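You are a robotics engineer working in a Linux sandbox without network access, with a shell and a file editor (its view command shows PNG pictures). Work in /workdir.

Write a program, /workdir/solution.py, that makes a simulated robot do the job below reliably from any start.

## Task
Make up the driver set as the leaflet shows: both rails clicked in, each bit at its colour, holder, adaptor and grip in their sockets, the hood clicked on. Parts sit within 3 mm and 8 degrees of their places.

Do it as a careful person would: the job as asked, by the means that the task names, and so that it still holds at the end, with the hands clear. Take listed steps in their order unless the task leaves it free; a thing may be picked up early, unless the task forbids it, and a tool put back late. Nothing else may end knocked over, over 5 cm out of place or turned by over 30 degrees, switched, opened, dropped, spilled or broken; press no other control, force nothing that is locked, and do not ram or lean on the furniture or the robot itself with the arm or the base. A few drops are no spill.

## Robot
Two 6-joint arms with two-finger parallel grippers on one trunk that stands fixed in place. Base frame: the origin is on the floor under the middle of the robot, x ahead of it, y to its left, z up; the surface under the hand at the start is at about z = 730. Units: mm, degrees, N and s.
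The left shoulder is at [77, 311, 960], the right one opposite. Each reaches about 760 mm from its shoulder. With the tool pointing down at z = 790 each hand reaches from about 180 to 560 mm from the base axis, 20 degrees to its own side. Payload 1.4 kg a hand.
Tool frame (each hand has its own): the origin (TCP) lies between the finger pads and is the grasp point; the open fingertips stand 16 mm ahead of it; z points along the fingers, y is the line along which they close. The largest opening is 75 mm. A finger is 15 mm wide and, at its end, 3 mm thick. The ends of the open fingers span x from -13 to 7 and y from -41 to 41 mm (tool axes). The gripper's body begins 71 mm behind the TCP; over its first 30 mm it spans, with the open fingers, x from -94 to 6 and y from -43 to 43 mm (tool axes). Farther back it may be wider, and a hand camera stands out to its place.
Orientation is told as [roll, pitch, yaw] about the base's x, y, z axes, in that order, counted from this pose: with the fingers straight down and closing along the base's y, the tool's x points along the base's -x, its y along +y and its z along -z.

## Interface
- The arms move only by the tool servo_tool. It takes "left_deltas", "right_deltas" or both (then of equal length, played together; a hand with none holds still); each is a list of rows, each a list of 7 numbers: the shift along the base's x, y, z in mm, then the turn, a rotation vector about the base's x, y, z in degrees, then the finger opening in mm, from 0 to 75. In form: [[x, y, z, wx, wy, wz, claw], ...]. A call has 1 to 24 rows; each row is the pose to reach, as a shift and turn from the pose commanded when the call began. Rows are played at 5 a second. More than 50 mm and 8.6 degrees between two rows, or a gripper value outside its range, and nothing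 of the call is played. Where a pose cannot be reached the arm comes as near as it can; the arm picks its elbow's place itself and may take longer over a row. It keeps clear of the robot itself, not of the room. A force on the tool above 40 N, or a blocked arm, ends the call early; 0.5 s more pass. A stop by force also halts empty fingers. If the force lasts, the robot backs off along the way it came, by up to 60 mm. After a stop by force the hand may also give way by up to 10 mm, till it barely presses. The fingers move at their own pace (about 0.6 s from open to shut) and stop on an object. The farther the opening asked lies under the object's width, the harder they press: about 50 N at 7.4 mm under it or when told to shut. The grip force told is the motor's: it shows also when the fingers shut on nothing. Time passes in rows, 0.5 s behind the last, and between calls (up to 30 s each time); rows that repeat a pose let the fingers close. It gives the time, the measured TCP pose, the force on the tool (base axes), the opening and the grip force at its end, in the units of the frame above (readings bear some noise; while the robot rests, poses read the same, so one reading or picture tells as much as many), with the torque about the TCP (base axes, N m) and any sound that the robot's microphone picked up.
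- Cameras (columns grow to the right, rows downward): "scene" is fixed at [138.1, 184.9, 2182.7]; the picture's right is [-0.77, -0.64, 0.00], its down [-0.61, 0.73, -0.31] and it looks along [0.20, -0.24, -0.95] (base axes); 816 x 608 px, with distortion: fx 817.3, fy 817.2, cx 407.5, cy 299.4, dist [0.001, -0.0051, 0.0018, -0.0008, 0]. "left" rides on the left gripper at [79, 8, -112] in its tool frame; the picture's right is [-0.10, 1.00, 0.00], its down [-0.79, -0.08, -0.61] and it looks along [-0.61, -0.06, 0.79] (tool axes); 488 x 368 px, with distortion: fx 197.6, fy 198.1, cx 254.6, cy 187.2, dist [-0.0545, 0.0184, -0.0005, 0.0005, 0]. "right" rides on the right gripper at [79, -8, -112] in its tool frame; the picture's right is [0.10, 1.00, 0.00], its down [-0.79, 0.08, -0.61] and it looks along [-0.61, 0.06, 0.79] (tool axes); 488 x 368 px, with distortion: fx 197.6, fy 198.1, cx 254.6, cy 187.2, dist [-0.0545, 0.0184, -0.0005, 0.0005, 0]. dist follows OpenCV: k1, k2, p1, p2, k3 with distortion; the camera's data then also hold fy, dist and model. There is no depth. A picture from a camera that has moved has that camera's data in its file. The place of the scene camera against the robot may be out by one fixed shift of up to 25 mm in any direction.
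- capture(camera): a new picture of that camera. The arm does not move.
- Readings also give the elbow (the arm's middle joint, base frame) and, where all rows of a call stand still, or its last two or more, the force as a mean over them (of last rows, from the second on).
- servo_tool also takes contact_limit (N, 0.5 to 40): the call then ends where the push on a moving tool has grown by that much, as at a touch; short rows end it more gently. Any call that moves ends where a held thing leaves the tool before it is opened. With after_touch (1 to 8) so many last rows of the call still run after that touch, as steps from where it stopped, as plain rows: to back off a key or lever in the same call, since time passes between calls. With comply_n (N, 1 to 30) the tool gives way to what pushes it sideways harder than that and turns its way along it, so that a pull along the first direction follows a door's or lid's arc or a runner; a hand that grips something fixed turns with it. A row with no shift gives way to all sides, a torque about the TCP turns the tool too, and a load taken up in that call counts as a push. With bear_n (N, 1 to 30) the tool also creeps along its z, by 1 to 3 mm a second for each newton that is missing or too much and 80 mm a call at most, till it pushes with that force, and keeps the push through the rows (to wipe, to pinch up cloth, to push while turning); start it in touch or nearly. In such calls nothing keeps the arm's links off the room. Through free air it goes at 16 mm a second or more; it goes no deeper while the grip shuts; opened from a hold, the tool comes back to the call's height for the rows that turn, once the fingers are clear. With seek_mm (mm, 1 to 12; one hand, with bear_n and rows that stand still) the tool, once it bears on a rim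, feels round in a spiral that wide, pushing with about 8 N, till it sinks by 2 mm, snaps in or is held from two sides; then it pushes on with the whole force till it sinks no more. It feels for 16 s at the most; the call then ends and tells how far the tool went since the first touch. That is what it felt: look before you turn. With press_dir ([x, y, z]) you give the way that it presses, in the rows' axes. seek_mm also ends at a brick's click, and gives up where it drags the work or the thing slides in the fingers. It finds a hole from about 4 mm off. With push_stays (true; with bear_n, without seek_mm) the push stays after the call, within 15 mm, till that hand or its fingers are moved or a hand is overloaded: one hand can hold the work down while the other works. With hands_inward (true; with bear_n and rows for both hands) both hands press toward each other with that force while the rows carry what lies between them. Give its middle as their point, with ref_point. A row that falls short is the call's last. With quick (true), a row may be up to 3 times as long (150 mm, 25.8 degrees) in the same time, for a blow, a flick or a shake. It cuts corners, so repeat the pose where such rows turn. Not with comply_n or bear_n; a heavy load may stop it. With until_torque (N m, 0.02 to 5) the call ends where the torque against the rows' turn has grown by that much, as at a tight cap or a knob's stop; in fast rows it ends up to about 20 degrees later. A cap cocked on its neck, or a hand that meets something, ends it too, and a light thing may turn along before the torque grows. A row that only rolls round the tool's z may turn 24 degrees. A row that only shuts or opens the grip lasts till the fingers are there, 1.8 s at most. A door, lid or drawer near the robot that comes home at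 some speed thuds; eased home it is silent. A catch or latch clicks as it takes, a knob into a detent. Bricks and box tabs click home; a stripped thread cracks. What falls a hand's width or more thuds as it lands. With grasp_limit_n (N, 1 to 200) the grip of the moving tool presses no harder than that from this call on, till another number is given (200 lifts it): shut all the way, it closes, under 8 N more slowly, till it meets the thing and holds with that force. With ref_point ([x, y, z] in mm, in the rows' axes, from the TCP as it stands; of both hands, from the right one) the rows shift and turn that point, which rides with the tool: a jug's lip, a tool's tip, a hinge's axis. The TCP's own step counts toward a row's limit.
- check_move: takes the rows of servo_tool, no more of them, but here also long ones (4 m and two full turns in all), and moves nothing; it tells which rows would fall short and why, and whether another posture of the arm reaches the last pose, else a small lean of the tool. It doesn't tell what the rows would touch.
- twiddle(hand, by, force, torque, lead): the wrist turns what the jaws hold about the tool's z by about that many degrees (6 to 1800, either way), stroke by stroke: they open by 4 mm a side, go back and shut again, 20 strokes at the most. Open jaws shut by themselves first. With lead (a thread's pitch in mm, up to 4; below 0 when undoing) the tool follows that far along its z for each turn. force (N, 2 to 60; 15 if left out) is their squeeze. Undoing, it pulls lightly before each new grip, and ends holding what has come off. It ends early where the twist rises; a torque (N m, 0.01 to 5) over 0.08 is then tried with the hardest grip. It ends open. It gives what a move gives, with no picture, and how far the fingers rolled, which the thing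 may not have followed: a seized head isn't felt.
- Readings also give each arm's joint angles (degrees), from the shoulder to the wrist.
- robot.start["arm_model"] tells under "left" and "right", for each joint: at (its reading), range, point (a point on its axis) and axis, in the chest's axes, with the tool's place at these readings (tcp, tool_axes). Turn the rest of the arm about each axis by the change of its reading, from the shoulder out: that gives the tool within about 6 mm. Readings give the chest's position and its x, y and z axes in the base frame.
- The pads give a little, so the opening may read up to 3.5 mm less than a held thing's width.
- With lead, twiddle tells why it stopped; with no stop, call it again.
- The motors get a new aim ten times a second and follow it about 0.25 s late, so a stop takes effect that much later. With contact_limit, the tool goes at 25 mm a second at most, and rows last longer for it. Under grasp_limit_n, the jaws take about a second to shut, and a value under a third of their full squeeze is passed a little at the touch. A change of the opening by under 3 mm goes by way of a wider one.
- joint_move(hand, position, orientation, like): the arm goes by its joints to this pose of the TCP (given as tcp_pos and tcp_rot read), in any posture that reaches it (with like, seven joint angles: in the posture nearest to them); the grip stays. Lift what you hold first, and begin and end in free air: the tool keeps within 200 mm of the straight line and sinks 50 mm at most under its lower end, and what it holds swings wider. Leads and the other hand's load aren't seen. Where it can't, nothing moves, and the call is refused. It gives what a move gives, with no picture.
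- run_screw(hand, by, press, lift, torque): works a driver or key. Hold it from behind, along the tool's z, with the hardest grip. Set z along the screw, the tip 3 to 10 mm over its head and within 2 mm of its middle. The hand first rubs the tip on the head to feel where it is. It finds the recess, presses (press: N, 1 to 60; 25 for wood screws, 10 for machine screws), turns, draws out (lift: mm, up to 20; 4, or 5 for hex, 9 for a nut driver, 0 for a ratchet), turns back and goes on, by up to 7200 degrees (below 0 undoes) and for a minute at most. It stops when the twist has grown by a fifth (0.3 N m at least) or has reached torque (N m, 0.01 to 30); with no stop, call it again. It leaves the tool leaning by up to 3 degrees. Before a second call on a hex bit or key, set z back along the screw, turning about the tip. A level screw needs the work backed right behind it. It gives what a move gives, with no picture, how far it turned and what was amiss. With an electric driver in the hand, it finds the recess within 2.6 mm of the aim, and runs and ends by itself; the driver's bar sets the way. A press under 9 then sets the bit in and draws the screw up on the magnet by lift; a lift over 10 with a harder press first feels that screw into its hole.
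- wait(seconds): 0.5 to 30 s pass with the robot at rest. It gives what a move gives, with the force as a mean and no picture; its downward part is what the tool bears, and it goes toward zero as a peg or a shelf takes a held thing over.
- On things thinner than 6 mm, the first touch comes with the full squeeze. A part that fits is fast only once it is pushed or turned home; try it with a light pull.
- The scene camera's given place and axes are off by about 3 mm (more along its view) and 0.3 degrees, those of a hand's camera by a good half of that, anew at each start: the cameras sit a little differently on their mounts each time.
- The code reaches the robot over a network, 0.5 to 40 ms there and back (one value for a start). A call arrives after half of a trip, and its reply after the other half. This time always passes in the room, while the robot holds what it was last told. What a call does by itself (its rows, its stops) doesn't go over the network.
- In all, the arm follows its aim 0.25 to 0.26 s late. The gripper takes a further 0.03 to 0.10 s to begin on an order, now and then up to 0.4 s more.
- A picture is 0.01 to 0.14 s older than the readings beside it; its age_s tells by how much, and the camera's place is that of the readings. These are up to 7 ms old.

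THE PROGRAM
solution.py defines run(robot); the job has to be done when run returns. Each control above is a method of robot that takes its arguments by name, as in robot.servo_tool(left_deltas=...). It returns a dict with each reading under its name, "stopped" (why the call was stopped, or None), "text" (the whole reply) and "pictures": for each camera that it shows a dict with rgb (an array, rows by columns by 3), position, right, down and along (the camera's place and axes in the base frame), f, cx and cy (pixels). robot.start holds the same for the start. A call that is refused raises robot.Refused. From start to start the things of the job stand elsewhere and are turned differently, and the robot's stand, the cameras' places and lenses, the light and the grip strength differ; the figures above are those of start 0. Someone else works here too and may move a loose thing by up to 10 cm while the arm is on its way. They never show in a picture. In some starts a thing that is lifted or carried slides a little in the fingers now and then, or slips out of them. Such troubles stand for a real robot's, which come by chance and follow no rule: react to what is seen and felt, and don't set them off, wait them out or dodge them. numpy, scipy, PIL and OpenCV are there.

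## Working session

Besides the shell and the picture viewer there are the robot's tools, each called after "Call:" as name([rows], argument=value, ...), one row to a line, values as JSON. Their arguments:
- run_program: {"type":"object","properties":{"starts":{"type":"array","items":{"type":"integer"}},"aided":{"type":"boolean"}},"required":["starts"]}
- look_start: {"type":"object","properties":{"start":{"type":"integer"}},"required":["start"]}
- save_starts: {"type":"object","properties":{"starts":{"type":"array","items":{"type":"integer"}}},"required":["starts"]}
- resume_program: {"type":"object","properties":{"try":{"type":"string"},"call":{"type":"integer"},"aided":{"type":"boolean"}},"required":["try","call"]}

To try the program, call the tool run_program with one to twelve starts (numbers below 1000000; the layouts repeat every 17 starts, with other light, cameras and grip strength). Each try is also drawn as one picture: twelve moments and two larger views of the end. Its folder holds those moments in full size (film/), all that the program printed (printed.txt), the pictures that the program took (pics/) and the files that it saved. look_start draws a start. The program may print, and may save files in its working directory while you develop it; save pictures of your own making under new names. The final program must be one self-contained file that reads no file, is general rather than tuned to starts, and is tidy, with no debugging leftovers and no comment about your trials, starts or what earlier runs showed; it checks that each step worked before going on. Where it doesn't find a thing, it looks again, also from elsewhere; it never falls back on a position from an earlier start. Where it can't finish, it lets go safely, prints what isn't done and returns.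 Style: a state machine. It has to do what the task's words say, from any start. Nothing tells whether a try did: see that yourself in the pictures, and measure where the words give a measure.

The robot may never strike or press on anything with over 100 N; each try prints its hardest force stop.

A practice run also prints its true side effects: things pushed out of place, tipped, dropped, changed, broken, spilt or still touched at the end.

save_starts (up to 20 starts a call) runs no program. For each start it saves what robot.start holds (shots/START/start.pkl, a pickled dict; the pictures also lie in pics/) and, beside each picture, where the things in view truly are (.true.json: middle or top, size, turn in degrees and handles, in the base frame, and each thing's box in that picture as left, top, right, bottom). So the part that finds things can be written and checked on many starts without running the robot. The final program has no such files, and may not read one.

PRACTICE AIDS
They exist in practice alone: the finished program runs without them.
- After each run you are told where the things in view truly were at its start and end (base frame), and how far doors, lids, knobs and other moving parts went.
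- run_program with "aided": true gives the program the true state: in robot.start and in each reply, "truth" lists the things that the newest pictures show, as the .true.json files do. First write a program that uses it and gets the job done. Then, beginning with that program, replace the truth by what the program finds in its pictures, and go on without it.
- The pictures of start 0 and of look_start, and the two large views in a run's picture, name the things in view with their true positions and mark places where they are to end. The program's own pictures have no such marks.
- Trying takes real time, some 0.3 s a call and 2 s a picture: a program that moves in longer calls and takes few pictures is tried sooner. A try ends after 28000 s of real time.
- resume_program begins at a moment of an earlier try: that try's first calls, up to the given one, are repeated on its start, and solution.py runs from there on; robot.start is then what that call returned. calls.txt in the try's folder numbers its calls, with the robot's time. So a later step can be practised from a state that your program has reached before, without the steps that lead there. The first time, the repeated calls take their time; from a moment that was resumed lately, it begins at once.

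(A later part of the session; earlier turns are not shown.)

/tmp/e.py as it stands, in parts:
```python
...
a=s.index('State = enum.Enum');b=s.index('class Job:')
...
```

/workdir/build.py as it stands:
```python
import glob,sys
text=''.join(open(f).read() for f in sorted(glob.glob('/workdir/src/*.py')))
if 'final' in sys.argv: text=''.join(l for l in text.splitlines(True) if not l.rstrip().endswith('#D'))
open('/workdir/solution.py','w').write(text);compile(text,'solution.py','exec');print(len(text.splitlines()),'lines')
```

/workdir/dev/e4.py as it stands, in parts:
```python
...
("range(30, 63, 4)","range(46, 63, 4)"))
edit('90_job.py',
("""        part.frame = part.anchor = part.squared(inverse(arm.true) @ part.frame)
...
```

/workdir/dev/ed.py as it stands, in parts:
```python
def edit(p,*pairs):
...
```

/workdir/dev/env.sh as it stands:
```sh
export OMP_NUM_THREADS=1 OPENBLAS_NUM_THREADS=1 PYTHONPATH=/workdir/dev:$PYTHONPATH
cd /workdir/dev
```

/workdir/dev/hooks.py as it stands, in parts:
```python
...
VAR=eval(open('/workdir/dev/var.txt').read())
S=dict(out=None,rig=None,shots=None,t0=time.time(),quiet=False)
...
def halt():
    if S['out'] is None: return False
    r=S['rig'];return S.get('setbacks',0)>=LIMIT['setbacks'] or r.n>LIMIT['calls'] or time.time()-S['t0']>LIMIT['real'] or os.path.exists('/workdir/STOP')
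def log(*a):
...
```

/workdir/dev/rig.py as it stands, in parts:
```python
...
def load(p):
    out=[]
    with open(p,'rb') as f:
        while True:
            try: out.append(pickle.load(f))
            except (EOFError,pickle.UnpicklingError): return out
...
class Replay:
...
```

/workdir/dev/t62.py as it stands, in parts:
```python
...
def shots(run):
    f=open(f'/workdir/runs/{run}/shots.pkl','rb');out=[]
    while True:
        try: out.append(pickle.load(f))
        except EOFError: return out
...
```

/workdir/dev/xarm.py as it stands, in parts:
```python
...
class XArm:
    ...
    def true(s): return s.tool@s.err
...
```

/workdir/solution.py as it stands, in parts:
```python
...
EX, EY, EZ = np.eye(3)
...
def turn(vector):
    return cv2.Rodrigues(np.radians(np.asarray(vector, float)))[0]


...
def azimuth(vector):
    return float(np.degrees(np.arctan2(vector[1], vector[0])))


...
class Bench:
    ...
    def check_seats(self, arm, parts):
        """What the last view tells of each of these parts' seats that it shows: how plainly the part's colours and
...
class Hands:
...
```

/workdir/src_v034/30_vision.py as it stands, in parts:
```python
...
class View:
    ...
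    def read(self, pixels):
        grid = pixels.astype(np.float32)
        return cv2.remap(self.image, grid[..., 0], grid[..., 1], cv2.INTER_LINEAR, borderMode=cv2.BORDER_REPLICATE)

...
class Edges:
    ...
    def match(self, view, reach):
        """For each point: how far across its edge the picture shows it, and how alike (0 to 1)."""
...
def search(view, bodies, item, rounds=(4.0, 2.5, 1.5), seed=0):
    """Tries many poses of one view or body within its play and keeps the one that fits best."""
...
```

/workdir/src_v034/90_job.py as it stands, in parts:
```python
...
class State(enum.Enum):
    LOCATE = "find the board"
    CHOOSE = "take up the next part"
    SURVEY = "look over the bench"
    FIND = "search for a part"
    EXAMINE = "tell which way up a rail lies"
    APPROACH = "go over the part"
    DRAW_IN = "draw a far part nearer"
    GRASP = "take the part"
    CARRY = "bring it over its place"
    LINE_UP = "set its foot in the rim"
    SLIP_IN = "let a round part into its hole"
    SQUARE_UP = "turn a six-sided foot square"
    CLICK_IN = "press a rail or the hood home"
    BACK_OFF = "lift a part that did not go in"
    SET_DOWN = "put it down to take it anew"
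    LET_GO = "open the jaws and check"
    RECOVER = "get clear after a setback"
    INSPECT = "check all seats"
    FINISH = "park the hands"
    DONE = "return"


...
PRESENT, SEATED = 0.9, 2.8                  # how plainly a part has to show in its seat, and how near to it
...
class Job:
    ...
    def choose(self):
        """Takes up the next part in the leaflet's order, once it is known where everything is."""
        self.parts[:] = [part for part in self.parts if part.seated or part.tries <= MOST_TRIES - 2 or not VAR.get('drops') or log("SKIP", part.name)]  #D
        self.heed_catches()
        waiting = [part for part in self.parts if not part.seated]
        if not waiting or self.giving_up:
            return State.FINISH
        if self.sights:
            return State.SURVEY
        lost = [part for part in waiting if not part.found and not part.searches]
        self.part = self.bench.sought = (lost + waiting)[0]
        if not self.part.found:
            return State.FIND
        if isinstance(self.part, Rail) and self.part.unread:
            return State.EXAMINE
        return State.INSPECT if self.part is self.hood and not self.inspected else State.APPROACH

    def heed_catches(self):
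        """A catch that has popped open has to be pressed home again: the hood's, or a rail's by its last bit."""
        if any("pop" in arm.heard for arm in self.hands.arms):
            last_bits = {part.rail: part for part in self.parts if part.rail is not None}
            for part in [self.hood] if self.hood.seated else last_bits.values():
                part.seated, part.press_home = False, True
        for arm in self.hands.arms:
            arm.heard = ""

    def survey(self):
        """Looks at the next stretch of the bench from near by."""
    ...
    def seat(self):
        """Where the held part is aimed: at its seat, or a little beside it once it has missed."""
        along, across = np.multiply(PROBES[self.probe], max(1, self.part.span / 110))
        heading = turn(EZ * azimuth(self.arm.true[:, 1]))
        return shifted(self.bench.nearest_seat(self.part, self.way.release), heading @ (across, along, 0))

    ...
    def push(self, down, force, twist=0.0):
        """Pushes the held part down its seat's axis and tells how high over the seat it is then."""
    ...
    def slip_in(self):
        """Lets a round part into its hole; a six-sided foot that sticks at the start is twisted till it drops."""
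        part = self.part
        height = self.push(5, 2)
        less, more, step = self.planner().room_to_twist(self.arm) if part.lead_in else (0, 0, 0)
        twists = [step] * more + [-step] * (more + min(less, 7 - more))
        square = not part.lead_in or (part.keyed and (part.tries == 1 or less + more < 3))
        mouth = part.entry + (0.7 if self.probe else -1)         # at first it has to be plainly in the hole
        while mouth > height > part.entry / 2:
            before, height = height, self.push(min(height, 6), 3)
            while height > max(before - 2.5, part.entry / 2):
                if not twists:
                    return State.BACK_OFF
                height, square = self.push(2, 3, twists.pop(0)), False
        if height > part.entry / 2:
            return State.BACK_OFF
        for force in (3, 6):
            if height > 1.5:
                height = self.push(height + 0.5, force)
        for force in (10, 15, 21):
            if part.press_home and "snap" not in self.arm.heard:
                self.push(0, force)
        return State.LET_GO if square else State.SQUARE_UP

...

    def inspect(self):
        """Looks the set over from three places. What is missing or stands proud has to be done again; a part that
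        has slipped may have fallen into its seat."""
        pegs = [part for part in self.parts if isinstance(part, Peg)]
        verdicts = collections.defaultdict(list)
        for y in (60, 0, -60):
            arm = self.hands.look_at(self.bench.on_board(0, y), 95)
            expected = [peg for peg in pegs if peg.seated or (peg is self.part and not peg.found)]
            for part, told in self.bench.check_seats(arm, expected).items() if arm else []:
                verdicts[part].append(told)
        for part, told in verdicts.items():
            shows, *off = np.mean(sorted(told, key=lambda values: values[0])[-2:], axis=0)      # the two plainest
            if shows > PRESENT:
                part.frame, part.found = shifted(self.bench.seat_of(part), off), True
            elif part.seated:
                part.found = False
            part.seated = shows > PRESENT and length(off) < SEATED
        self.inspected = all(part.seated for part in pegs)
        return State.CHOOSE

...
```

```bash
cd /workdir; echo "dict(setbacks=10,calls=165,real=3500)" > dev/limit.txt; python3 build.py; . dev/env.sh; python3 - <<'E'
import cv2,glob,numpy as np,re
F=sorted((int(re.match(r'\d+',f.split('/')[-1])[0]),f) for f in glob.glob('/workdir/runs/044_start206/pics/*.png'))
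F=[(n,f) for n,f in F if 70<=n<=205][:30]
ims=[]
for n,f in F:
    im=cv2.resize(cv2.imread(f),(325,245));cv2.putText(im,f.split('/')[-1][:-4],(2,14),0,.5,(0,255,255),1);ims.append(im)
while len(ims)%6: ims.append(0*ims[0])
cv2.imwrite('/workdir/v/a.png',np.vstack([np.hstack(ims[i:i+6]) for i in range(0,len(ims),6)]))
E
```

```text
2631 lines
```

Call:
run_program(starts=[206], aided=true)

```text
start 206: the program ran to its end; ended at 287 s after 166 calls; force stops 0; side effects: orange bit is still touched; picture: runs/045_start206/film.png
truly, at the start (base frame, mm): red collar bit middle [560.0, 230.0, 765.0], turned -90.0 degrees; orange collar bit middle [500.0, 190.0, 765.0], turned -90.0 degrees; yellow collar bit middle [560.0, 150.0, 765.0], turned -90.0 degrees; green collar bit middle [500.0, 270.0, 765.0], turned -90.0 degrees; blue collar bit middle [500.0, 150.0, 765.0], turned -90.0 degrees; purple collar bit middle [560.0, 190.0, 765.0], turned -90.0 degrees; pink collar bit middle [500.0, 230.0, 765.0], turned -90.0 degrees; white collar bit middle [560.0, 270.0, 765.0], turned -90.0 degrees; silver bit holder middle [485.0, -265.0, 767.0], turned -90.0 degrees; gold socket adaptor middle [411.0, -137.0, 752.0], turned 133.0 degrees; stubby grip middle [401.0, -331.0, 755.0], turned -176.0 degrees; bit rail middle [663.0, 7.0, 747.0], turned -8.0 degrees; bit rail middle [622.0, -50.0, 747.0], turned -19.0 degrees; clear hood middle [561.0, -298.0, 770.0], turned -73.0 degrees; blue plug middle [508.0, 672.0, 736.0], turned -90.0 degrees; driver case middle [520.0, -30.0, 749.0], turned -90.0 degrees
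truly, at the end (base frame, mm): red collar bit middle [526.0, 50.0, 773.0], turned -90.0 degrees; orange collar bit middle [526.0, 28.0, 785.0], turned -91.0 degrees; green collar bit middle [500.0, 270.0, 765.0], turned -90.0 degrees; pink collar bit middle [500.0, 230.0, 765.0], turned -90.0 degrees; white collar bit middle [560.0, 270.0, 765.0], turned -90.0 degrees; silver bit holder middle [485.0, -265.0, 767.0], turned -90.0 degrees; gold socket adaptor middle [411.0, -137.0, 752.0], turned 133.0 degrees; stubby grip middle [401.0, -331.0, 755.0], turned -176.0 degrees; bit rail middle [526.0, -77.0, 753.0], turned -90.0 degrees; bit rail middle [526.0, 17.0, 753.0], turned 91.0 degrees; clear hood middle [561.0, -298.0, 770.0], turned -73.0 degrees; driver case middle [519.0, -30.0, 749.0], turned -90.0 degrees; driver set board middle [560.0, -30.0, 742.0], turned -90.0 degrees; driver set leaflet middle [825.0, -27.0, 863.0], turned -90.0 degrees
Not in place: orange bit, yellow bit, green bit, blue bit, purple bit, pink bit, white bit, holder, adaptor, grip, hood
```

View /workdir/v/a.png

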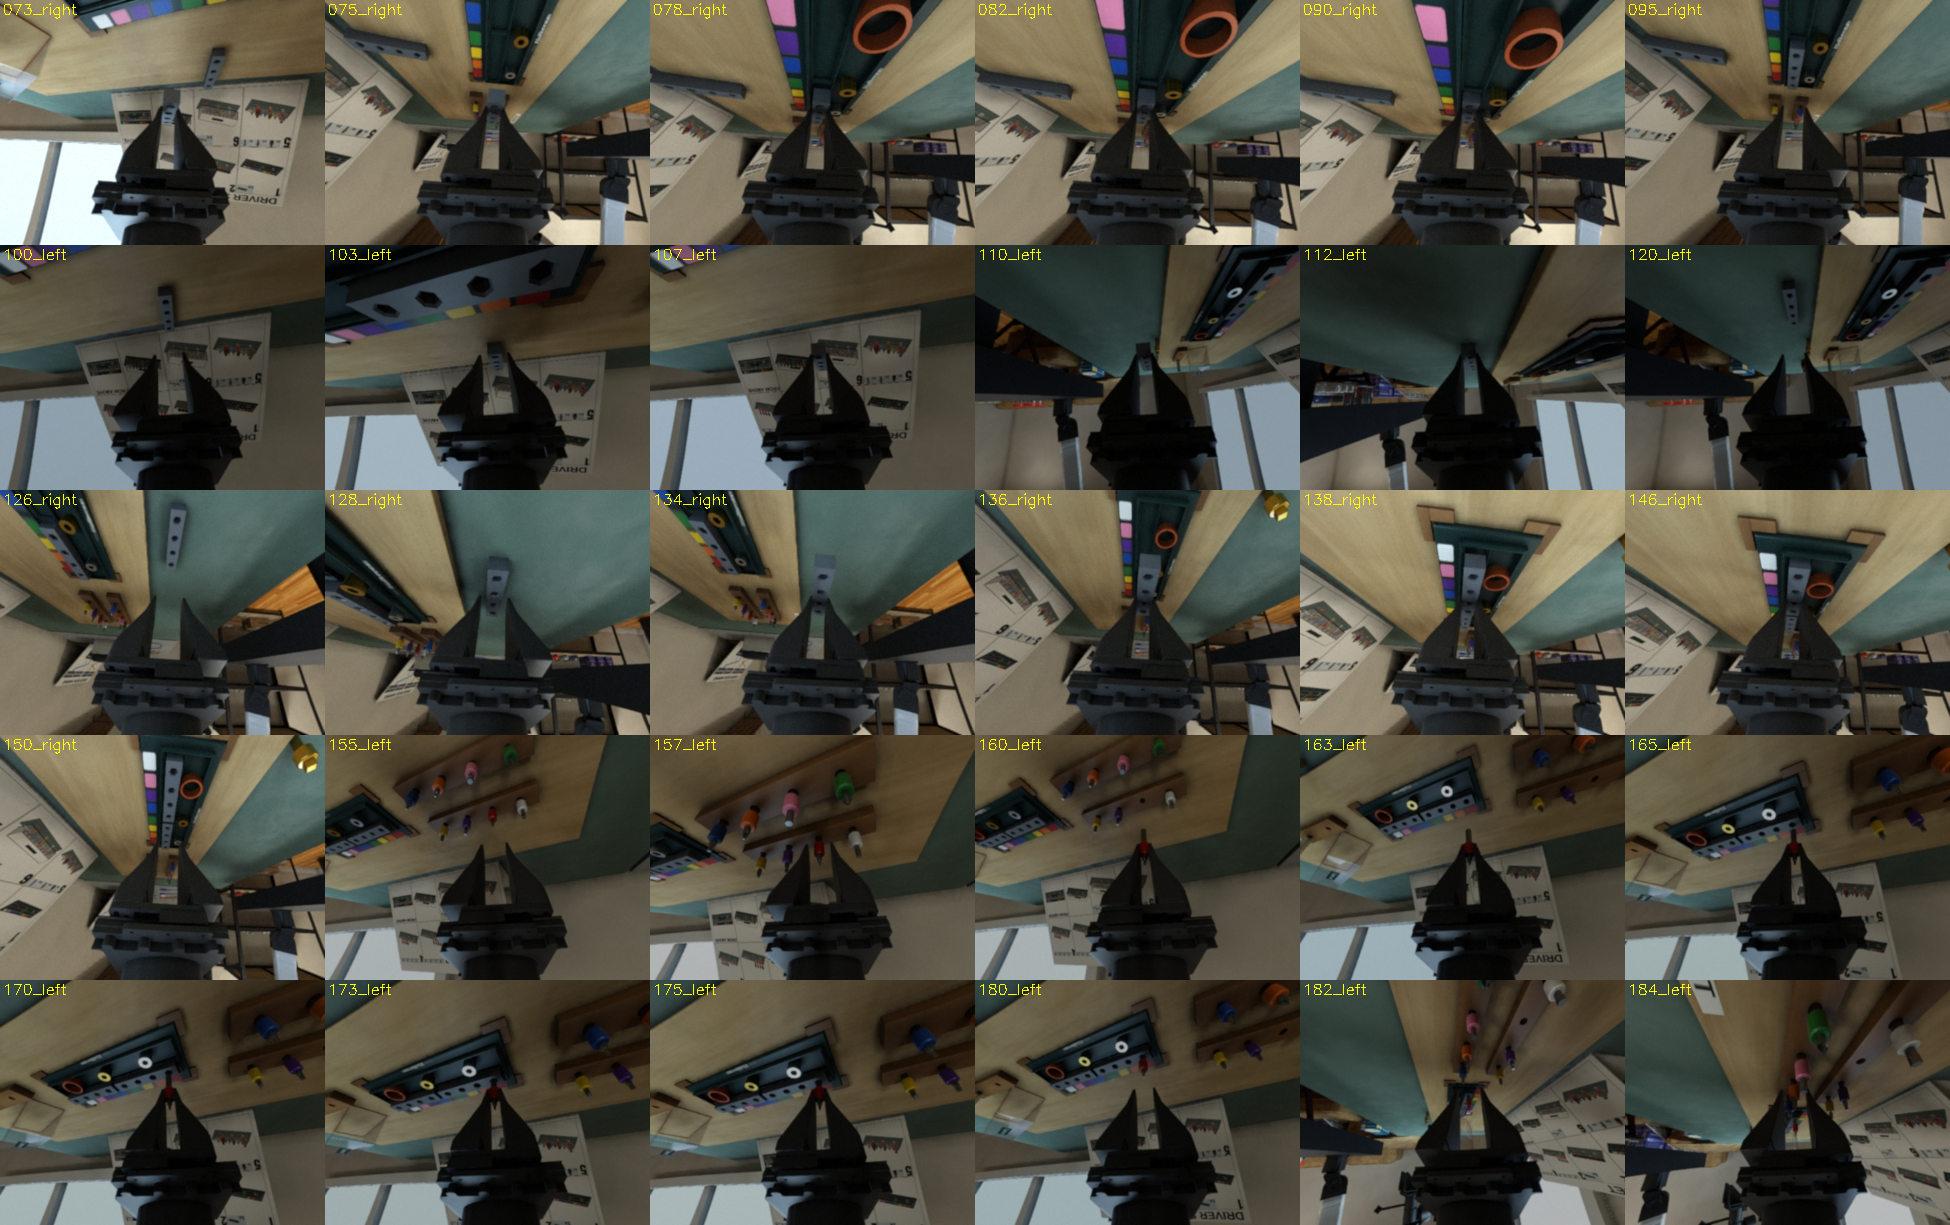

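```bash
cd /workdir; . dev/env.sh; cat > sheet.py <<'E'
import cv2,glob,numpy as np,re,sys
run,a,b=sys.argv[1],int(sys.argv[2]),int(sys.argv[3]);step=int(sys.argv[4]);cols=int(sys.argv[5]);out=sys.argv[6] if len(sys.argv)>6 else 'a'
F=sorted((int(re.match(r'\d+',f.split('/')[-1])[0]),f) for f in glob.glob(f'/workdir/runs/{run}/pics/*.png'))
F=[(n,f) for n,f in F if a<=n<=b][::step];w=1950//cols
ims=[]
for n,f in F:
    im=cv2.imread(f)[:300].astype(float);im=(255*(im/max(np.percentile(im[:200],99),60)).clip(0,1)**.75).astype('uint8')
    im=cv2.resize(im,(w,w*300//488),interpolation=cv2.INTER_CUBIC);cv2.putText(im,f.split('/')[-1][:-4],(2,14),0,.5,(0,255,255),1);ims.append(im)
while len(ims)%cols: ims.append(0*ims[0])
cv2.imwrite(f'/workdir/v/{out}.png',np.vstack([np.hstack(ims[i:i+cols]) for i in range(0,len(ims),cols)]));print(len(F))
E
python3 sheet.py 044_start206 186 660 4 6
```

```text
28
```

View /workdir/v/a.png

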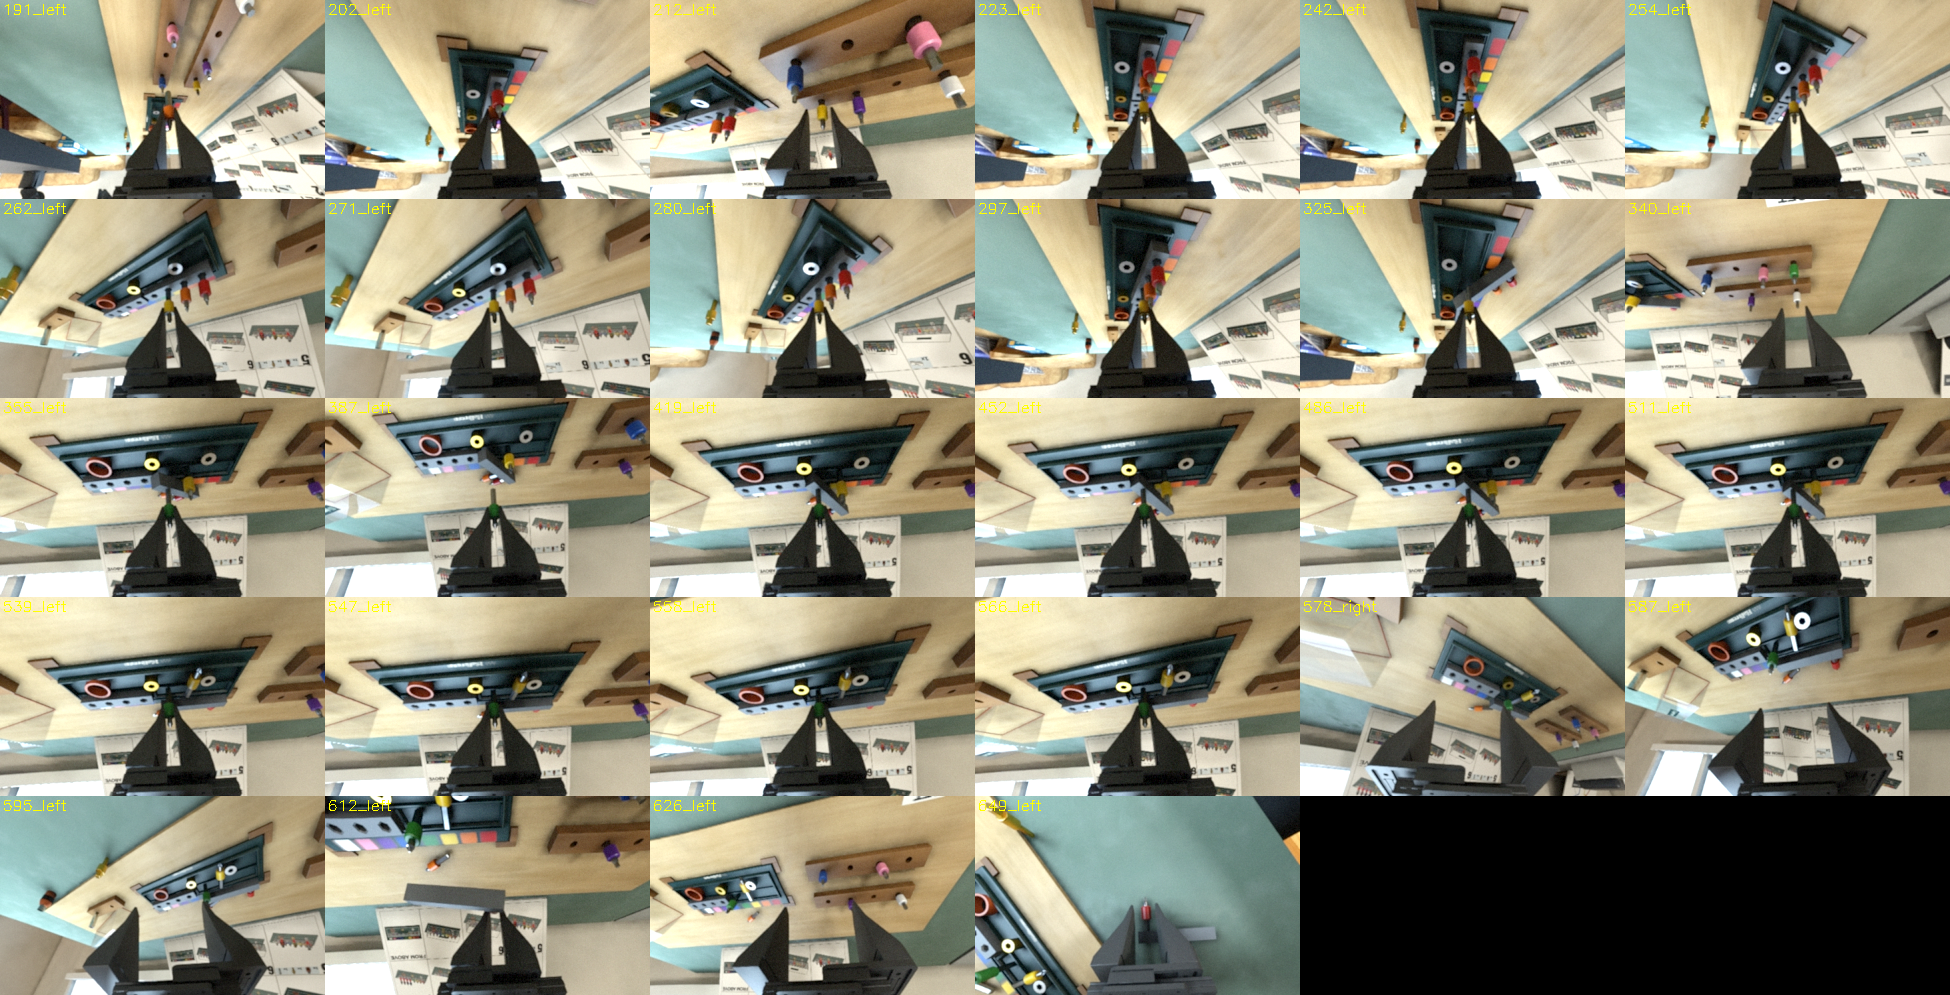

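```bash
cd /workdir; . dev/env.sh; python3 - <<'E'
import cv2,glob,numpy as np,re,json
F=sorted((int(re.match(r'\d+',f.split('/')[-1])[0]),f) for f in glob.glob('/workdir/runs/044_start206/pics/*.png'))
F=[(n,f) for n,f in F if 212<=n<=338]
ims=[]
for n,f in F:
    im=cv2.imread(f)[40:220,160:380].astype(float);im=(255*(im/max(np.percentile(im,99),60)).clip(0,1)**.7).astype('uint8')
    im=cv2.resize(im,None,fx=1.45,fy=1.45,interpolation=cv2.INTER_CUBIC);cv2.putText(im,f.split('/')[-1][:-4],(2,14),0,.5,(0,0,255),1);ims.append(im)
    j=json.load(open(f[:-4]+'.json'));print(n,np.round(j.get('position',0),1),end=' | ')
while len(ims)%6: ims.append(0*ims[0])
cv2.imwrite('/workdir/v/a.png',np.vstack([np.hstack(ims[i:i+6]) for i in range(0,len(ims),6)]))
E
sed -n 175,290p ../runs/044_start206/calls.txt | awk '{printf "%s:%s:%s ", $1,$2,substr($4,1,3)}'
```

```text
212 [438.5 185.  837.9] | 214 [439.6 186.1 835.5] | 218 [438.8 185.7 913.7] | 221 [495.7 131.6 923.2] | 223 [497.8 130.7 867. ] | 226 [500.4 130.4 864.9] | 230 [498.7 130.7 861.9] | 234 [498.8 132.  863.6] | 242 [500.3 132.1 867.4] | 247 [499.6 134.3 861.9] | 249 [499.7 134.4 860.3] | 251 [481.8 128.  862.6] | 254 [464.9 120.3 863.6] | 256 [448.5 110.5 863.3] | 258 [435.   98.7 864.2] | 260 [422.3  85.9 863.9] | 262 [412.8  71.9 861.7] | 265 [412.5  71.1 860.6] | 267 [404.7  54.1 859.1] | 269 [412.5  67.7 858.8] | 271 [421.4  80.2 859.2] | 273 [421.5  80.3 858.8] | 275 [431.4  92.5 858.5] | 278 [441.8 103.  857.3] | 280 [452.7 111.8 857.6] | 282 [465.3 120.4 857.2] | 284 [478.5 127.  857.4] | 287 [477.4 125.2 861.8] | 297 [491.7 128.7 862.6] | 306 [491.7 129.1 862.9] | 318 [492.  129.5 861.8] | 323 [498.1 129.2 924.1] | 325 [498.9 129.6 866.9] | 330 [500.4 130.7 867.2] | 333 [495.9 134.6 852.3] | 338 [495.2 133.9 895.1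] | 175:298.1:ser 176:299.0:ser 177:301.6:ser 178:301.6:cap 179:305.5:ser 180:305.5:cap 181:308.5:ser 182:308.5:cap 183:310.1:ser 184:310.1:cap 185:311.1:ser 186:314.1:ser 187:314.1:cap 188:316.2:ser 189:320.0:ser 190:320.0:cap 191:322.9:ser 192:323.0:cap 193:324.5:ser 194:325.4:ser 195:325.4:cap 196:326.5:ser 197:327.8:ser 198:329.2:ser 199:329.2:cap 200:330.1:ser 201:331.4:ser 202:331.4:cap 203:332.5:ser 204:333.4:ser 205:334.3:ser 206:335.2:ser 207:336.2:ser 208:337.1:ser 209:338.0:ser 210:338.0:cap 211:339.1:ser 212:340.0:ser 213:341.6:ser 214:342.9:ser 215:342.9:cap 216:344.6:ser 217:344.6:cap 218:348.8:ser 219:348.8:cap 220:353.1:ser 221:353.1:cap 222:357.5:ser 223:357.5:cap 224:361.8:ser 225:361.8:cap 226:366.1:ser 227:366.1:cap 228:370.3:ser 229:370.3:cap 230:372.1:ser 231:372.1:cap 232:376.3:ser 233:376.4:cap 234:380.6:ser 235:380.7:cap 236:384.9:ser 237:384.9:cap 238:386.6:ser 239:386.6:cap 240:390.9:ser 241:390.9:cap 242:395.1:ser 243:395.2:cap 244:399.4:ser 245:399.4:cap 246:403.7:ser 247:403.7:cap 248:407.9:ser 249:407.9:cap 250:408.8:ser 251:410.3:ser 252:410.4:cap 253:411.9:ser 254:413.2:ser 255:414.5:ser 256:415.8:ser 257:417.2:ser 258:418.5:ser 259:419.8:ser 260:421.1:ser 261:421.1:cap 262:422.6:ser 263:424.0:ser 264:424.9:ser 265:426.2:ser 266:427.6:ser 267:428.9:ser 268:430.2:ser 269:431.5:ser 270:431.5:cap 271:433.1:ser 272:434.4:ser 273:435.7:ser 274:437.0:ser 275:438.4:ser 276:439.7:ser 277:441.0:ser 278:442.3:ser 279:443.7:ser 280:445.2:ser 281:445.2:cap 282:446.1:ser 283:447.4:ser 284:450.0:ser 285:451.5:ser 286:451.5:cap 287:454.5:ser 288:454.5:cap 289:456.0:ser 290:457.3:ser 
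```

View /workdir/v/a.png

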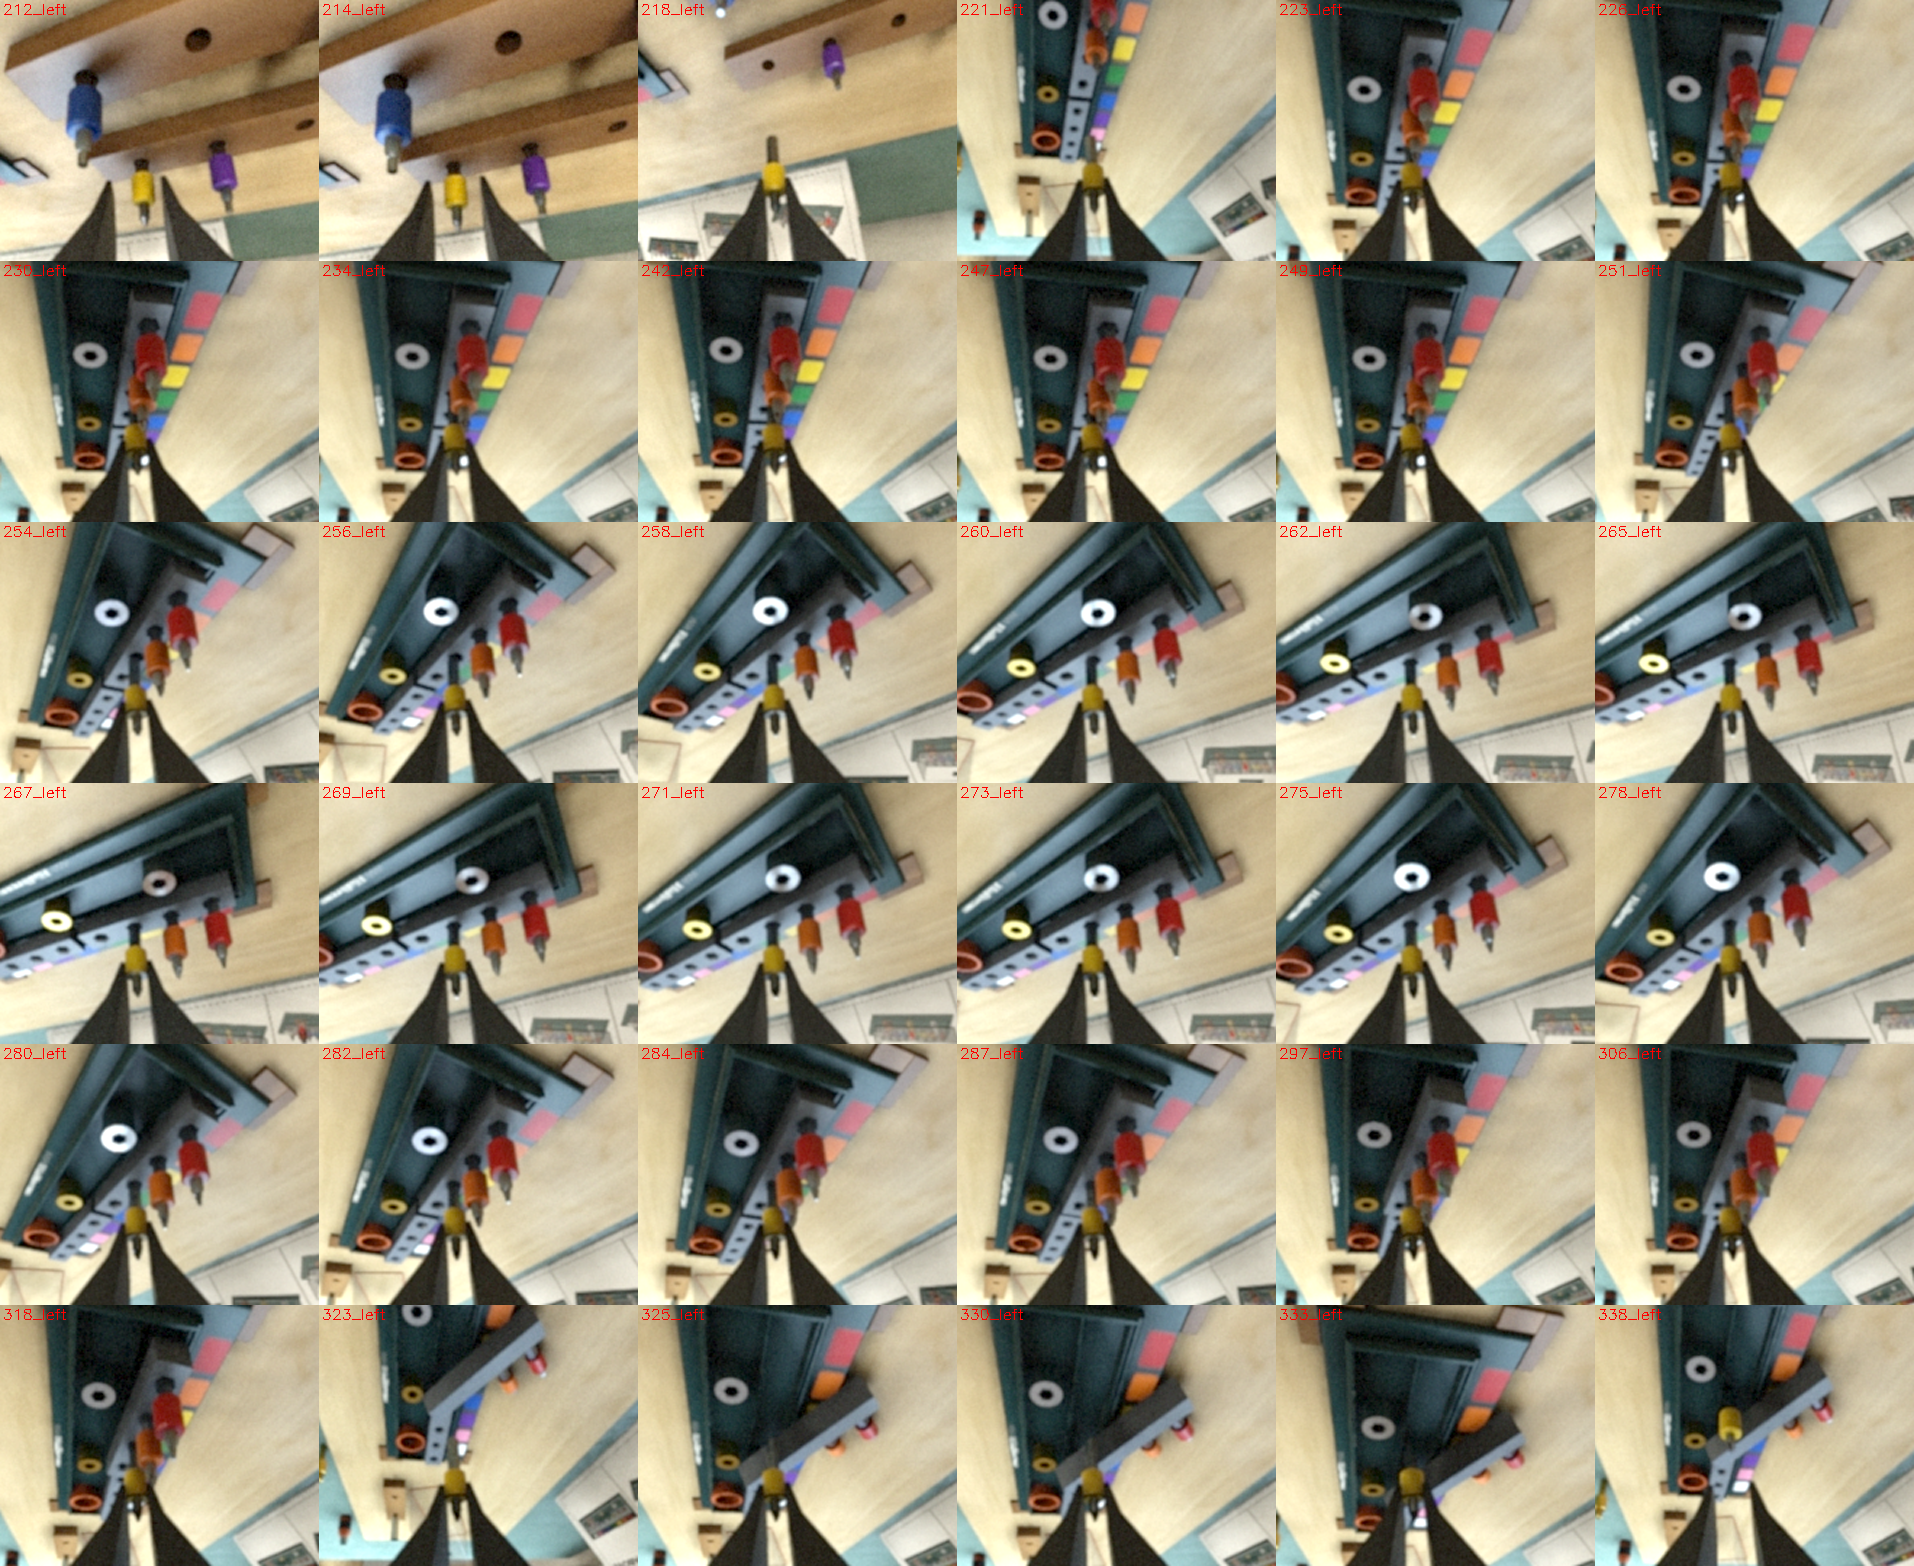

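```bash
cd /workdir; . dev/env.sh; cat > t100.py <<'E'
import glob,re,pickle,collections,numpy as np,sys
from rig import load
rows=[]
for d in sorted(glob.glob('/workdir/runs/0[34][0-9]_start*')):
    if int(d.split('/')[-1][:3])<int(sys.argv[1]): continue
    try: L=open(d+'/out.txt').read().splitlines();S={s['n']:s for s in load(d+'/shots.pkl')}
    except Exception: continue
    cur=None
    for l in L:
        w=l.split();n=int(w[0]) if w and w[0].isdigit() else None
        if n is None: continue
        if w[1]=='LINE_UP' and w[2] not in('rail','hood') and cur is None:
            cur=dict(run=d[-12:].strip('/s'),n=n,part=w[2],side=w[-1],back=0,tw=[],az=None,h=[])
        if cur is None: continue
        if w[1]=='look' and cur['az'] is None and n in S:
            s=S[n];x=s['fixed'][0][:3,:3].T@s['frame'][:3,0];cur['az']=int(np.degrees(np.arctan2(x[1],x[0])))
        if w[1]=='BACK_OFF': cur['back']+=1;cur['h'].append('B')
        if w[1]=='SQUARE_UP': cur['sq']=1
        if w[1]=='push' and 'sq' not in cur:
            v=[float(x) for x in re.search(r'-> \[(.*?)\]',l)[1].split()];cur['h'].append(('t' if float(w[4]) else '')+'%.0f'%v[2]);cur['tw'].append(float(w[4])!=0)
        if w[1] in('LET_GO','SETBACK'): cur['end']=w[1];rows.append(cur);cur=None
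bits=[r for r in rows if r['part'] not in('holder','adaptor','grip')]
print(len(bits),'bits; with back-off',sum(r['back']>0 for r in bits),'with twist',sum(any(r['tw']) for r in bits))
c=collections.defaultdict(lambda:[0,0])
for r in bits:
    k=(r['side'][0],r['az']//20*20 if r['az'] is not None else 0,r['part'] in('red',));c[k][0]+=1;c[k][1]+=r['back']>0 or any(r['tw'])
print({k:v for k,v in sorted(c.items())})
for r in bits:
    if r['back'] or any(r['tw']): print(r['run'],r['n'],r['part'],r['side'][0],r['az'],' '.join(r['h']),r['end'][:3])
print()
for r in rows:
    if r['part'] in('holder','adaptor') and any(r['tw']): print(r['part'][0],' '.join(r['h']),end=' | ')
E
python3 t100.py 36
```

```text
509 bits; with back-off 17 with twist 9
{('l', -180, False): [21, 2], ('l', -160, False): [1, 0], ('l', -160, True): [2, 0], ('l', 60, False): [1, 0], ('l', 60, True): [8, 0], ('l', 80, False): [50, 1], ('l', 80, True): [8, 0], ('l', 100, False): [155, 5], ('l', 100, True): [8, 0], ('l', 120, True): [29, 0], ('l', 140, True): [3, 0], ('l', 160, False): [32, 0], ('l', 160, True): [6, 1], ('r', -180, False): [19, 0], ('r', -160, False): [2, 0], ('r', -140, False): [7, 0], ('r', -120, False): [66, 4], ('r', -100, False): [51, 6], ('r', -80, False): [32, 1], ('r', 160, False): [8, 1]}
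037_start131 318 purple l 104 12 B 1 LET
038_start137 323 purple r -104 13 B 11 0 LET
038_start137 370 pink r -120 11 B 12 12 t12 t12 t12 t12 t12 t12 t12 t13 t12 t12 t12 t12 t12 t12 B 12 12 t12 t12 t12 t12 t12 t13 t13 t13 t13 t13 t12 t12 t12 t12 B 12 12 t12 t12 t12 t12 t12 t13 t13 t13 t13 t13 t12 t12 t12 t12 B 12 12 t12 t12 t12 t12 t13 t13 t13 t13 t13 t13 t12 t12 t12 t12 B 2 0 LET
038_start138 246 blue l -179 11 11 t-1 LET
039_start146 214 blue l 89 12 B -0 LET
039_start150 322 blue r 165 14 B 14 B 14 B 14 B 14 B 14 B 14 B 14 B SET
039_start150 551 pink r -120 13 B 13 B 13 B 13 B 13 B 13 B 13 13 t13 t12 t12 t12 t12 t12 t12 t12 t12 t12 t12 t12 t13 t13 B 13 B SET
039_start150 772 pink r -94 11 11 t11 t10 t4 0 LET
039_start150 1044 white r -94 12 B 11 11 t11 t11 t10 t3 1 LET
039_start151 535 white r -88 11 B 2 0 LET
039_start152 265 pink l 104 11 B 5 0 LET
039_start153 388 white r -94 10 10 t10 t0 LET
039_start155 147 red l 165 13 B 1 LET
039_start157 301 pink r -74 11 B 0 LET
040_start158 184 orange l 104 12 B 0 LET
040_start158 225 yellow l -178 12 B 12 12 t12 t12 t12 t12 t12 t9 4 4 3 LET
040_start159 132 orange r -104 12 B 12 12 t12 t12 t10 t10 t9 9 t5 5 5 LET
040_start163 276 purple l 105 11 B 5 0 LET
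040_start167 407 white r -94 11 10 t10 t1 LET
041_start185 405 white r -89 11 B 1 LET
042_start182 246 green l 106 12 B 2 0 LET

a 11 11 t11 t10 t4 -0 | h 12 B 12 12 t12 t12 t12 t12 t12 t12 t12 t12 t12 t12 t12 t12 t12 t12 B -1 | a 12 B 12 12 t12 t12 t12 t12 t12 t12 t12 t12 t12 t12 t12 t12 t12 t12 B 12 12 t12 t12 t12 t12 t12 t12 t12 t12 t12 t12 t12 t11 t11 t-1 | a 10 10 t10 t8 t6 -1 | a 11 11 t11 t11 t3 -0 | a 11 11 t11 t10 t8 -0 | a 12 12 t12 t12 t8 1 | a 8 8 t-0 | a 11 11 t11 t11 t10 t1 | a 11 11 t10 t9 8 t2 0 | a 10 10 t10 t10 t8 -1 | a 11 11 t10 t9 t1 | a 11 11 t11 t11 t7 0 | a 11 11 t11 t10 t2 -0 | a 10 9 t1 | a 10 9 t0 | a 11 10 t9 t9 t8 t1 | a 11 11 t11 t8 0 | a 12 B 10 10 t10 t10 t2 -1 | h 11 11 t11 t11 t11 t11 t11 t11 t11 t11 t11 t11 t11 t11 t11 t11 B 11 11 t11 t11 t11 t11 t11 t11 t11 t11 t11 t11 t11 t11 t11 t11 B 1 | a 11 11 t6 -0 | a 12 12 t12 t12 t12 t12 t12 t12 t12 t10 t6 -1 | a 11 11 t11 t10 t6 -0 | a 11 11 t11 t11 t11 t8 0 | a 10 9 t0 | a 11 11 t11 t9 t7 0 | a 10 9 t4 -0 | a 8 7 t3 -1 | 
```

```bash
. /workdir/dev/env.sh; python3 - <<'E'
from ed import edit
edit('90_job.py',
('''        """Lets a round part into its hole; a six-sided foot that sticks at the start is twisted till it drops."""
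''','''        """Lets a round part into its hole; a six-sided foot that sticks at the start is twisted till it drops.
        One that has sunk in deep is not twisted much more, nor pulled out: it may have jammed in its rail."""
'''),
('''        square = not part.lead_in or (part.keyed and (part.tries == 1 or less + more < 3))
        mouth = part.entry + (0.7 if self.probe else -1)         # at first it has to be plainly in the hole
        while mouth > height > part.entry / 2:
            before, height = height, self.push(min(height, 6), 3)
            while height > max(before - 2.5, part.entry / 2):
                if not twists:
                    return State.BACK_OFF
                height, square = self.push(2, 3, twists.pop(0)), False
        if height > part.entry / 2:
            return State.BACK_OFF
''','''        fresh = part.keyed and part.tries == 1
        square = fresh or not part.lead_in or (part.keyed and less + more < 3)
        fresh = fresh and not generous(part)  #D
        mouth = part.entry + (0.7 if self.probe > 5 * fresh else -1)    # at first it has to be plainly in the hole
        before, deep = np.inf, max(height - 3.5, part.entry / 2)
        while min(mouth, before - 2.5) > height > part.entry / 2:
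            before, height = height, self.push(min(height, 6), 3)
            while twists and height > max(before - 2.5, part.entry / 2):
                height, square = self.push(2, 3, twists.pop(0)), False
                twists = twists[:2] if height < deep else twists
        if height > deep:
            return State.BACK_OFF
'''),
('''        heading = turn(EZ * azimuth(self.arm.true[:, 1]))
''','''        along, across = (along, across) + aim_bias(self.part)  #D
        heading = turn(EZ * azimuth(self.arm.true[:, 1]))
'''))
s=open('hooks.py').read()
if 'def aim_bias' not in s:
    s+='''
import zlib
def _rng(part): return np.random.default_rng(zlib.crc32(part.name.encode())+int(S['rig'].start['pictures']['scene']['rgb'][::50,::50].sum()))
def aim_bias(part):
    if not VAR.get('bias') or part.rail is None: return np.zeros(2)
    r=_rng(part);a=r.uniform(0,6.283);return r.uniform(*VAR['bias'])*np.array([np.cos(a),np.sin(a)])
def generous(part): return bool(VAR.get('bias')) and _rng(part).random(5)[4]<.6
'''
    s=s.replace("or os.path.exists('/workdir/STOP')","or os.path.exists('/workdir/STOP') or S.get('part')==VAR.get('until',0)")
    open('hooks.py','w').write(s)
E
cat ../src/05_dev.py; cd /workdir; python3 build.py; cd dev; cat > t101.py <<'E'
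import sys,importlib.util,numpy as np,hooks
from rig import Replay,Halt
run=sys.argv[1]
spec=importlib.util.spec_from_file_location('sol',f'/workdir/runs/{run}/solution.py');sol=importlib.util.module_from_spec(spec);spec.loader.exec_module(sol)
hooks.S['quiet']=True
R=Replay(run,int(sys.argv[2]));old=sol.Hands.look_at;out={}
def look_at(s,*a,**k):
    arm=old(s,*a,**k)
    if arm:
        for p,t in s.bench.check_seats(arm,s.bench.parts[:2]).items(): out.setdefault(p.seated,[]).append((round(float(t[0]),2),round(float(np.linalg.norm(t[1:])),1)))
    return arm
sol.Hands.look_at=look_at
try: sol.run(R)
except Halt as e: pass
print(run,out)
E
(python3 t101.py 042_start179 420 & python3 t101.py 042_start183 440; wait)
```

```text
import sys; sys.path.insert(0, "/workdir/dev"); from hooks import log, shot, wrap, finish, halt, VAR  #D
2635 lines
042_start179 {False: [(-0.12, 1.0), (0.02, 1.0), (-0.41, 1.0), (-0.65, 1.1), (0.27, 1.0), (-0.18, 1.4), (0.15, 1.7), (-0.03, 1.4), (0.37, 0.6), (-0.29, 2.2), (-0.15, 1.3), (-0.46, 2.2), (0.07, 1.3), (0.01, 2.1), (0.1, 0.1), (0.1, 2.2), (0.49, 0.4), (0.24, 0.6)], True: [(2.93, 0.5), (2.53, 0.2), (3.04, 1.3), (2.79, 0.7), (3.11, 0.4), (2.84, 1.4), (2.99, 0.7), (2.5, 0.2), (3.03, 0.7), (2.3, 0.5), (2.77, 0.4)]}
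042_start183 {False: [(0.65, 1.9), (0.57, 0.7), (0.45, 1.1), (0.33, 0.4), (0.13, 0.5), (-0.06, 2.3), (0.08, 2.3), (0.17, 2.3), (0.25, 0.4)], True: [(3.01, 1.0), (3.08, 1.4), (2.42, 0.5), (3.03, 0.6), (2.1, 0.4), (2.8, 0.7), (2.79, 1.8), (2.94, 0.5), (2.08, 0.4), (2.86, 0.4), (1.8, 0.8), (2.54, 0.9)]}
```

```bash
. /workdir/dev/env.sh; python3 - <<'E'
from ed import edit
edit('05_dev.py',('halt, VAR','halt, VAR, aim_bias, generous'))
edit('90_job.py',
('''    INSPECT = "check all seats"
''','''    RELATCH = "see to a catch that has popped open"
    INSPECT = "check all seats"
'''),
('''        self.heed_catches()
''','''        heard = "".join(arm.heard for arm in self.hands.arms)
        for arm in self.hands.arms:
            arm.heard = ""
        if "pop" in heard:
            return State.RELATCH
'''),
('''    def heed_catches(self):
        """A catch that has popped open has to be pressed home again: the hood's, or a rail's by its last bit."""
        if any("pop" in arm.heard for arm in self.hands.arms):
            last_bits = {part.rail: part for part in self.parts if part.rail is not None}
            for part in [self.hood] if self.hood.seated else last_bits.values():
                part.seated, part.press_home = False, True
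        for arm in self.hands.arms:
            arm.heard = ""

''',''),
('''    def inspect(self):
''','''    def relatch(self):
        """Has the hood pressed home again, or each rail by its last bit. A rail that has come out is begun anew."""
        if self.hood.seated:
            self.hood.seated = False
            return State.CHOOSE
        last_bits = {part.rail: part for part in self.parts if part.rail is not None and part.rail.seated}
        for bit in last_bits.values():
            bit.seated, bit.press_home = False, True
        for rail in last_bits:
            arm = self.hands.look_at(rail.centre, 95)
            if arm and any(told[0] < PRESENT for told in self.bench.check_seats(arm, [rail]).values()):
                for part in self.parts:
                    if part.seated and rail in (part, part.rail):
                        part.seated = part.found = False
        return State.CHOOSE

    def inspect(self):
'''))
E
echo "dict(bias=(1.2,2.3),until='holder',pop=['orange bit'])" > var.txt; echo "dict(setbacks=5,calls=750,real=1100)" > limit.txt; cd /workdir; python3 build.py; sed -n '/def slip_in/,/def square_up/p' src/90_job.py
```

```text
2647 lines
    def slip_in(self):
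        """Lets a round part into its hole; a six-sided foot that sticks at the start is twisted till it drops.
        One that has sunk in deep is not twisted much more, nor pulled out: it may have jammed in its rail."""
        part = self.part
        height = self.push(5, 2)
        less, more, step = self.planner().room_to_twist(self.arm) if part.lead_in else (0, 0, 0)
        twists = [step] * more + [-step] * (more + min(less, 7 - more))
        fresh = part.keyed and part.tries == 1
        square = fresh or not part.lead_in or (part.keyed and less + more < 3)
        fresh = fresh and not generous(part)  #D
        mouth = part.entry + (0.7 if self.probe > 5 * fresh else -1)    # at first it has to be plainly in the hole
        before, deep = np.inf, max(height - 3.5, part.entry / 2)
        while min(mouth, before - 2.5) > height > part.entry / 2:
            before, height = height, self.push(min(height, 6), 3)
            while twists and height > max(before - 2.5, part.entry / 2):
                height, square = self.push(2, 3, twists.pop(0)), False
                twists = twists[:2] if height < deep else twists
        if height > deep:
            return State.BACK_OFF
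        for force in (3, 6):
            if height > 1.5:
                height = self.push(height + 0.5, force)
        for force in (10, 15, 21):
            if part.press_home and "snap" not in self.arm.heard:
                self.push(0, force)
        return State.LET_GO if square else State.SQUARE_UP

    def square_up(self):
```

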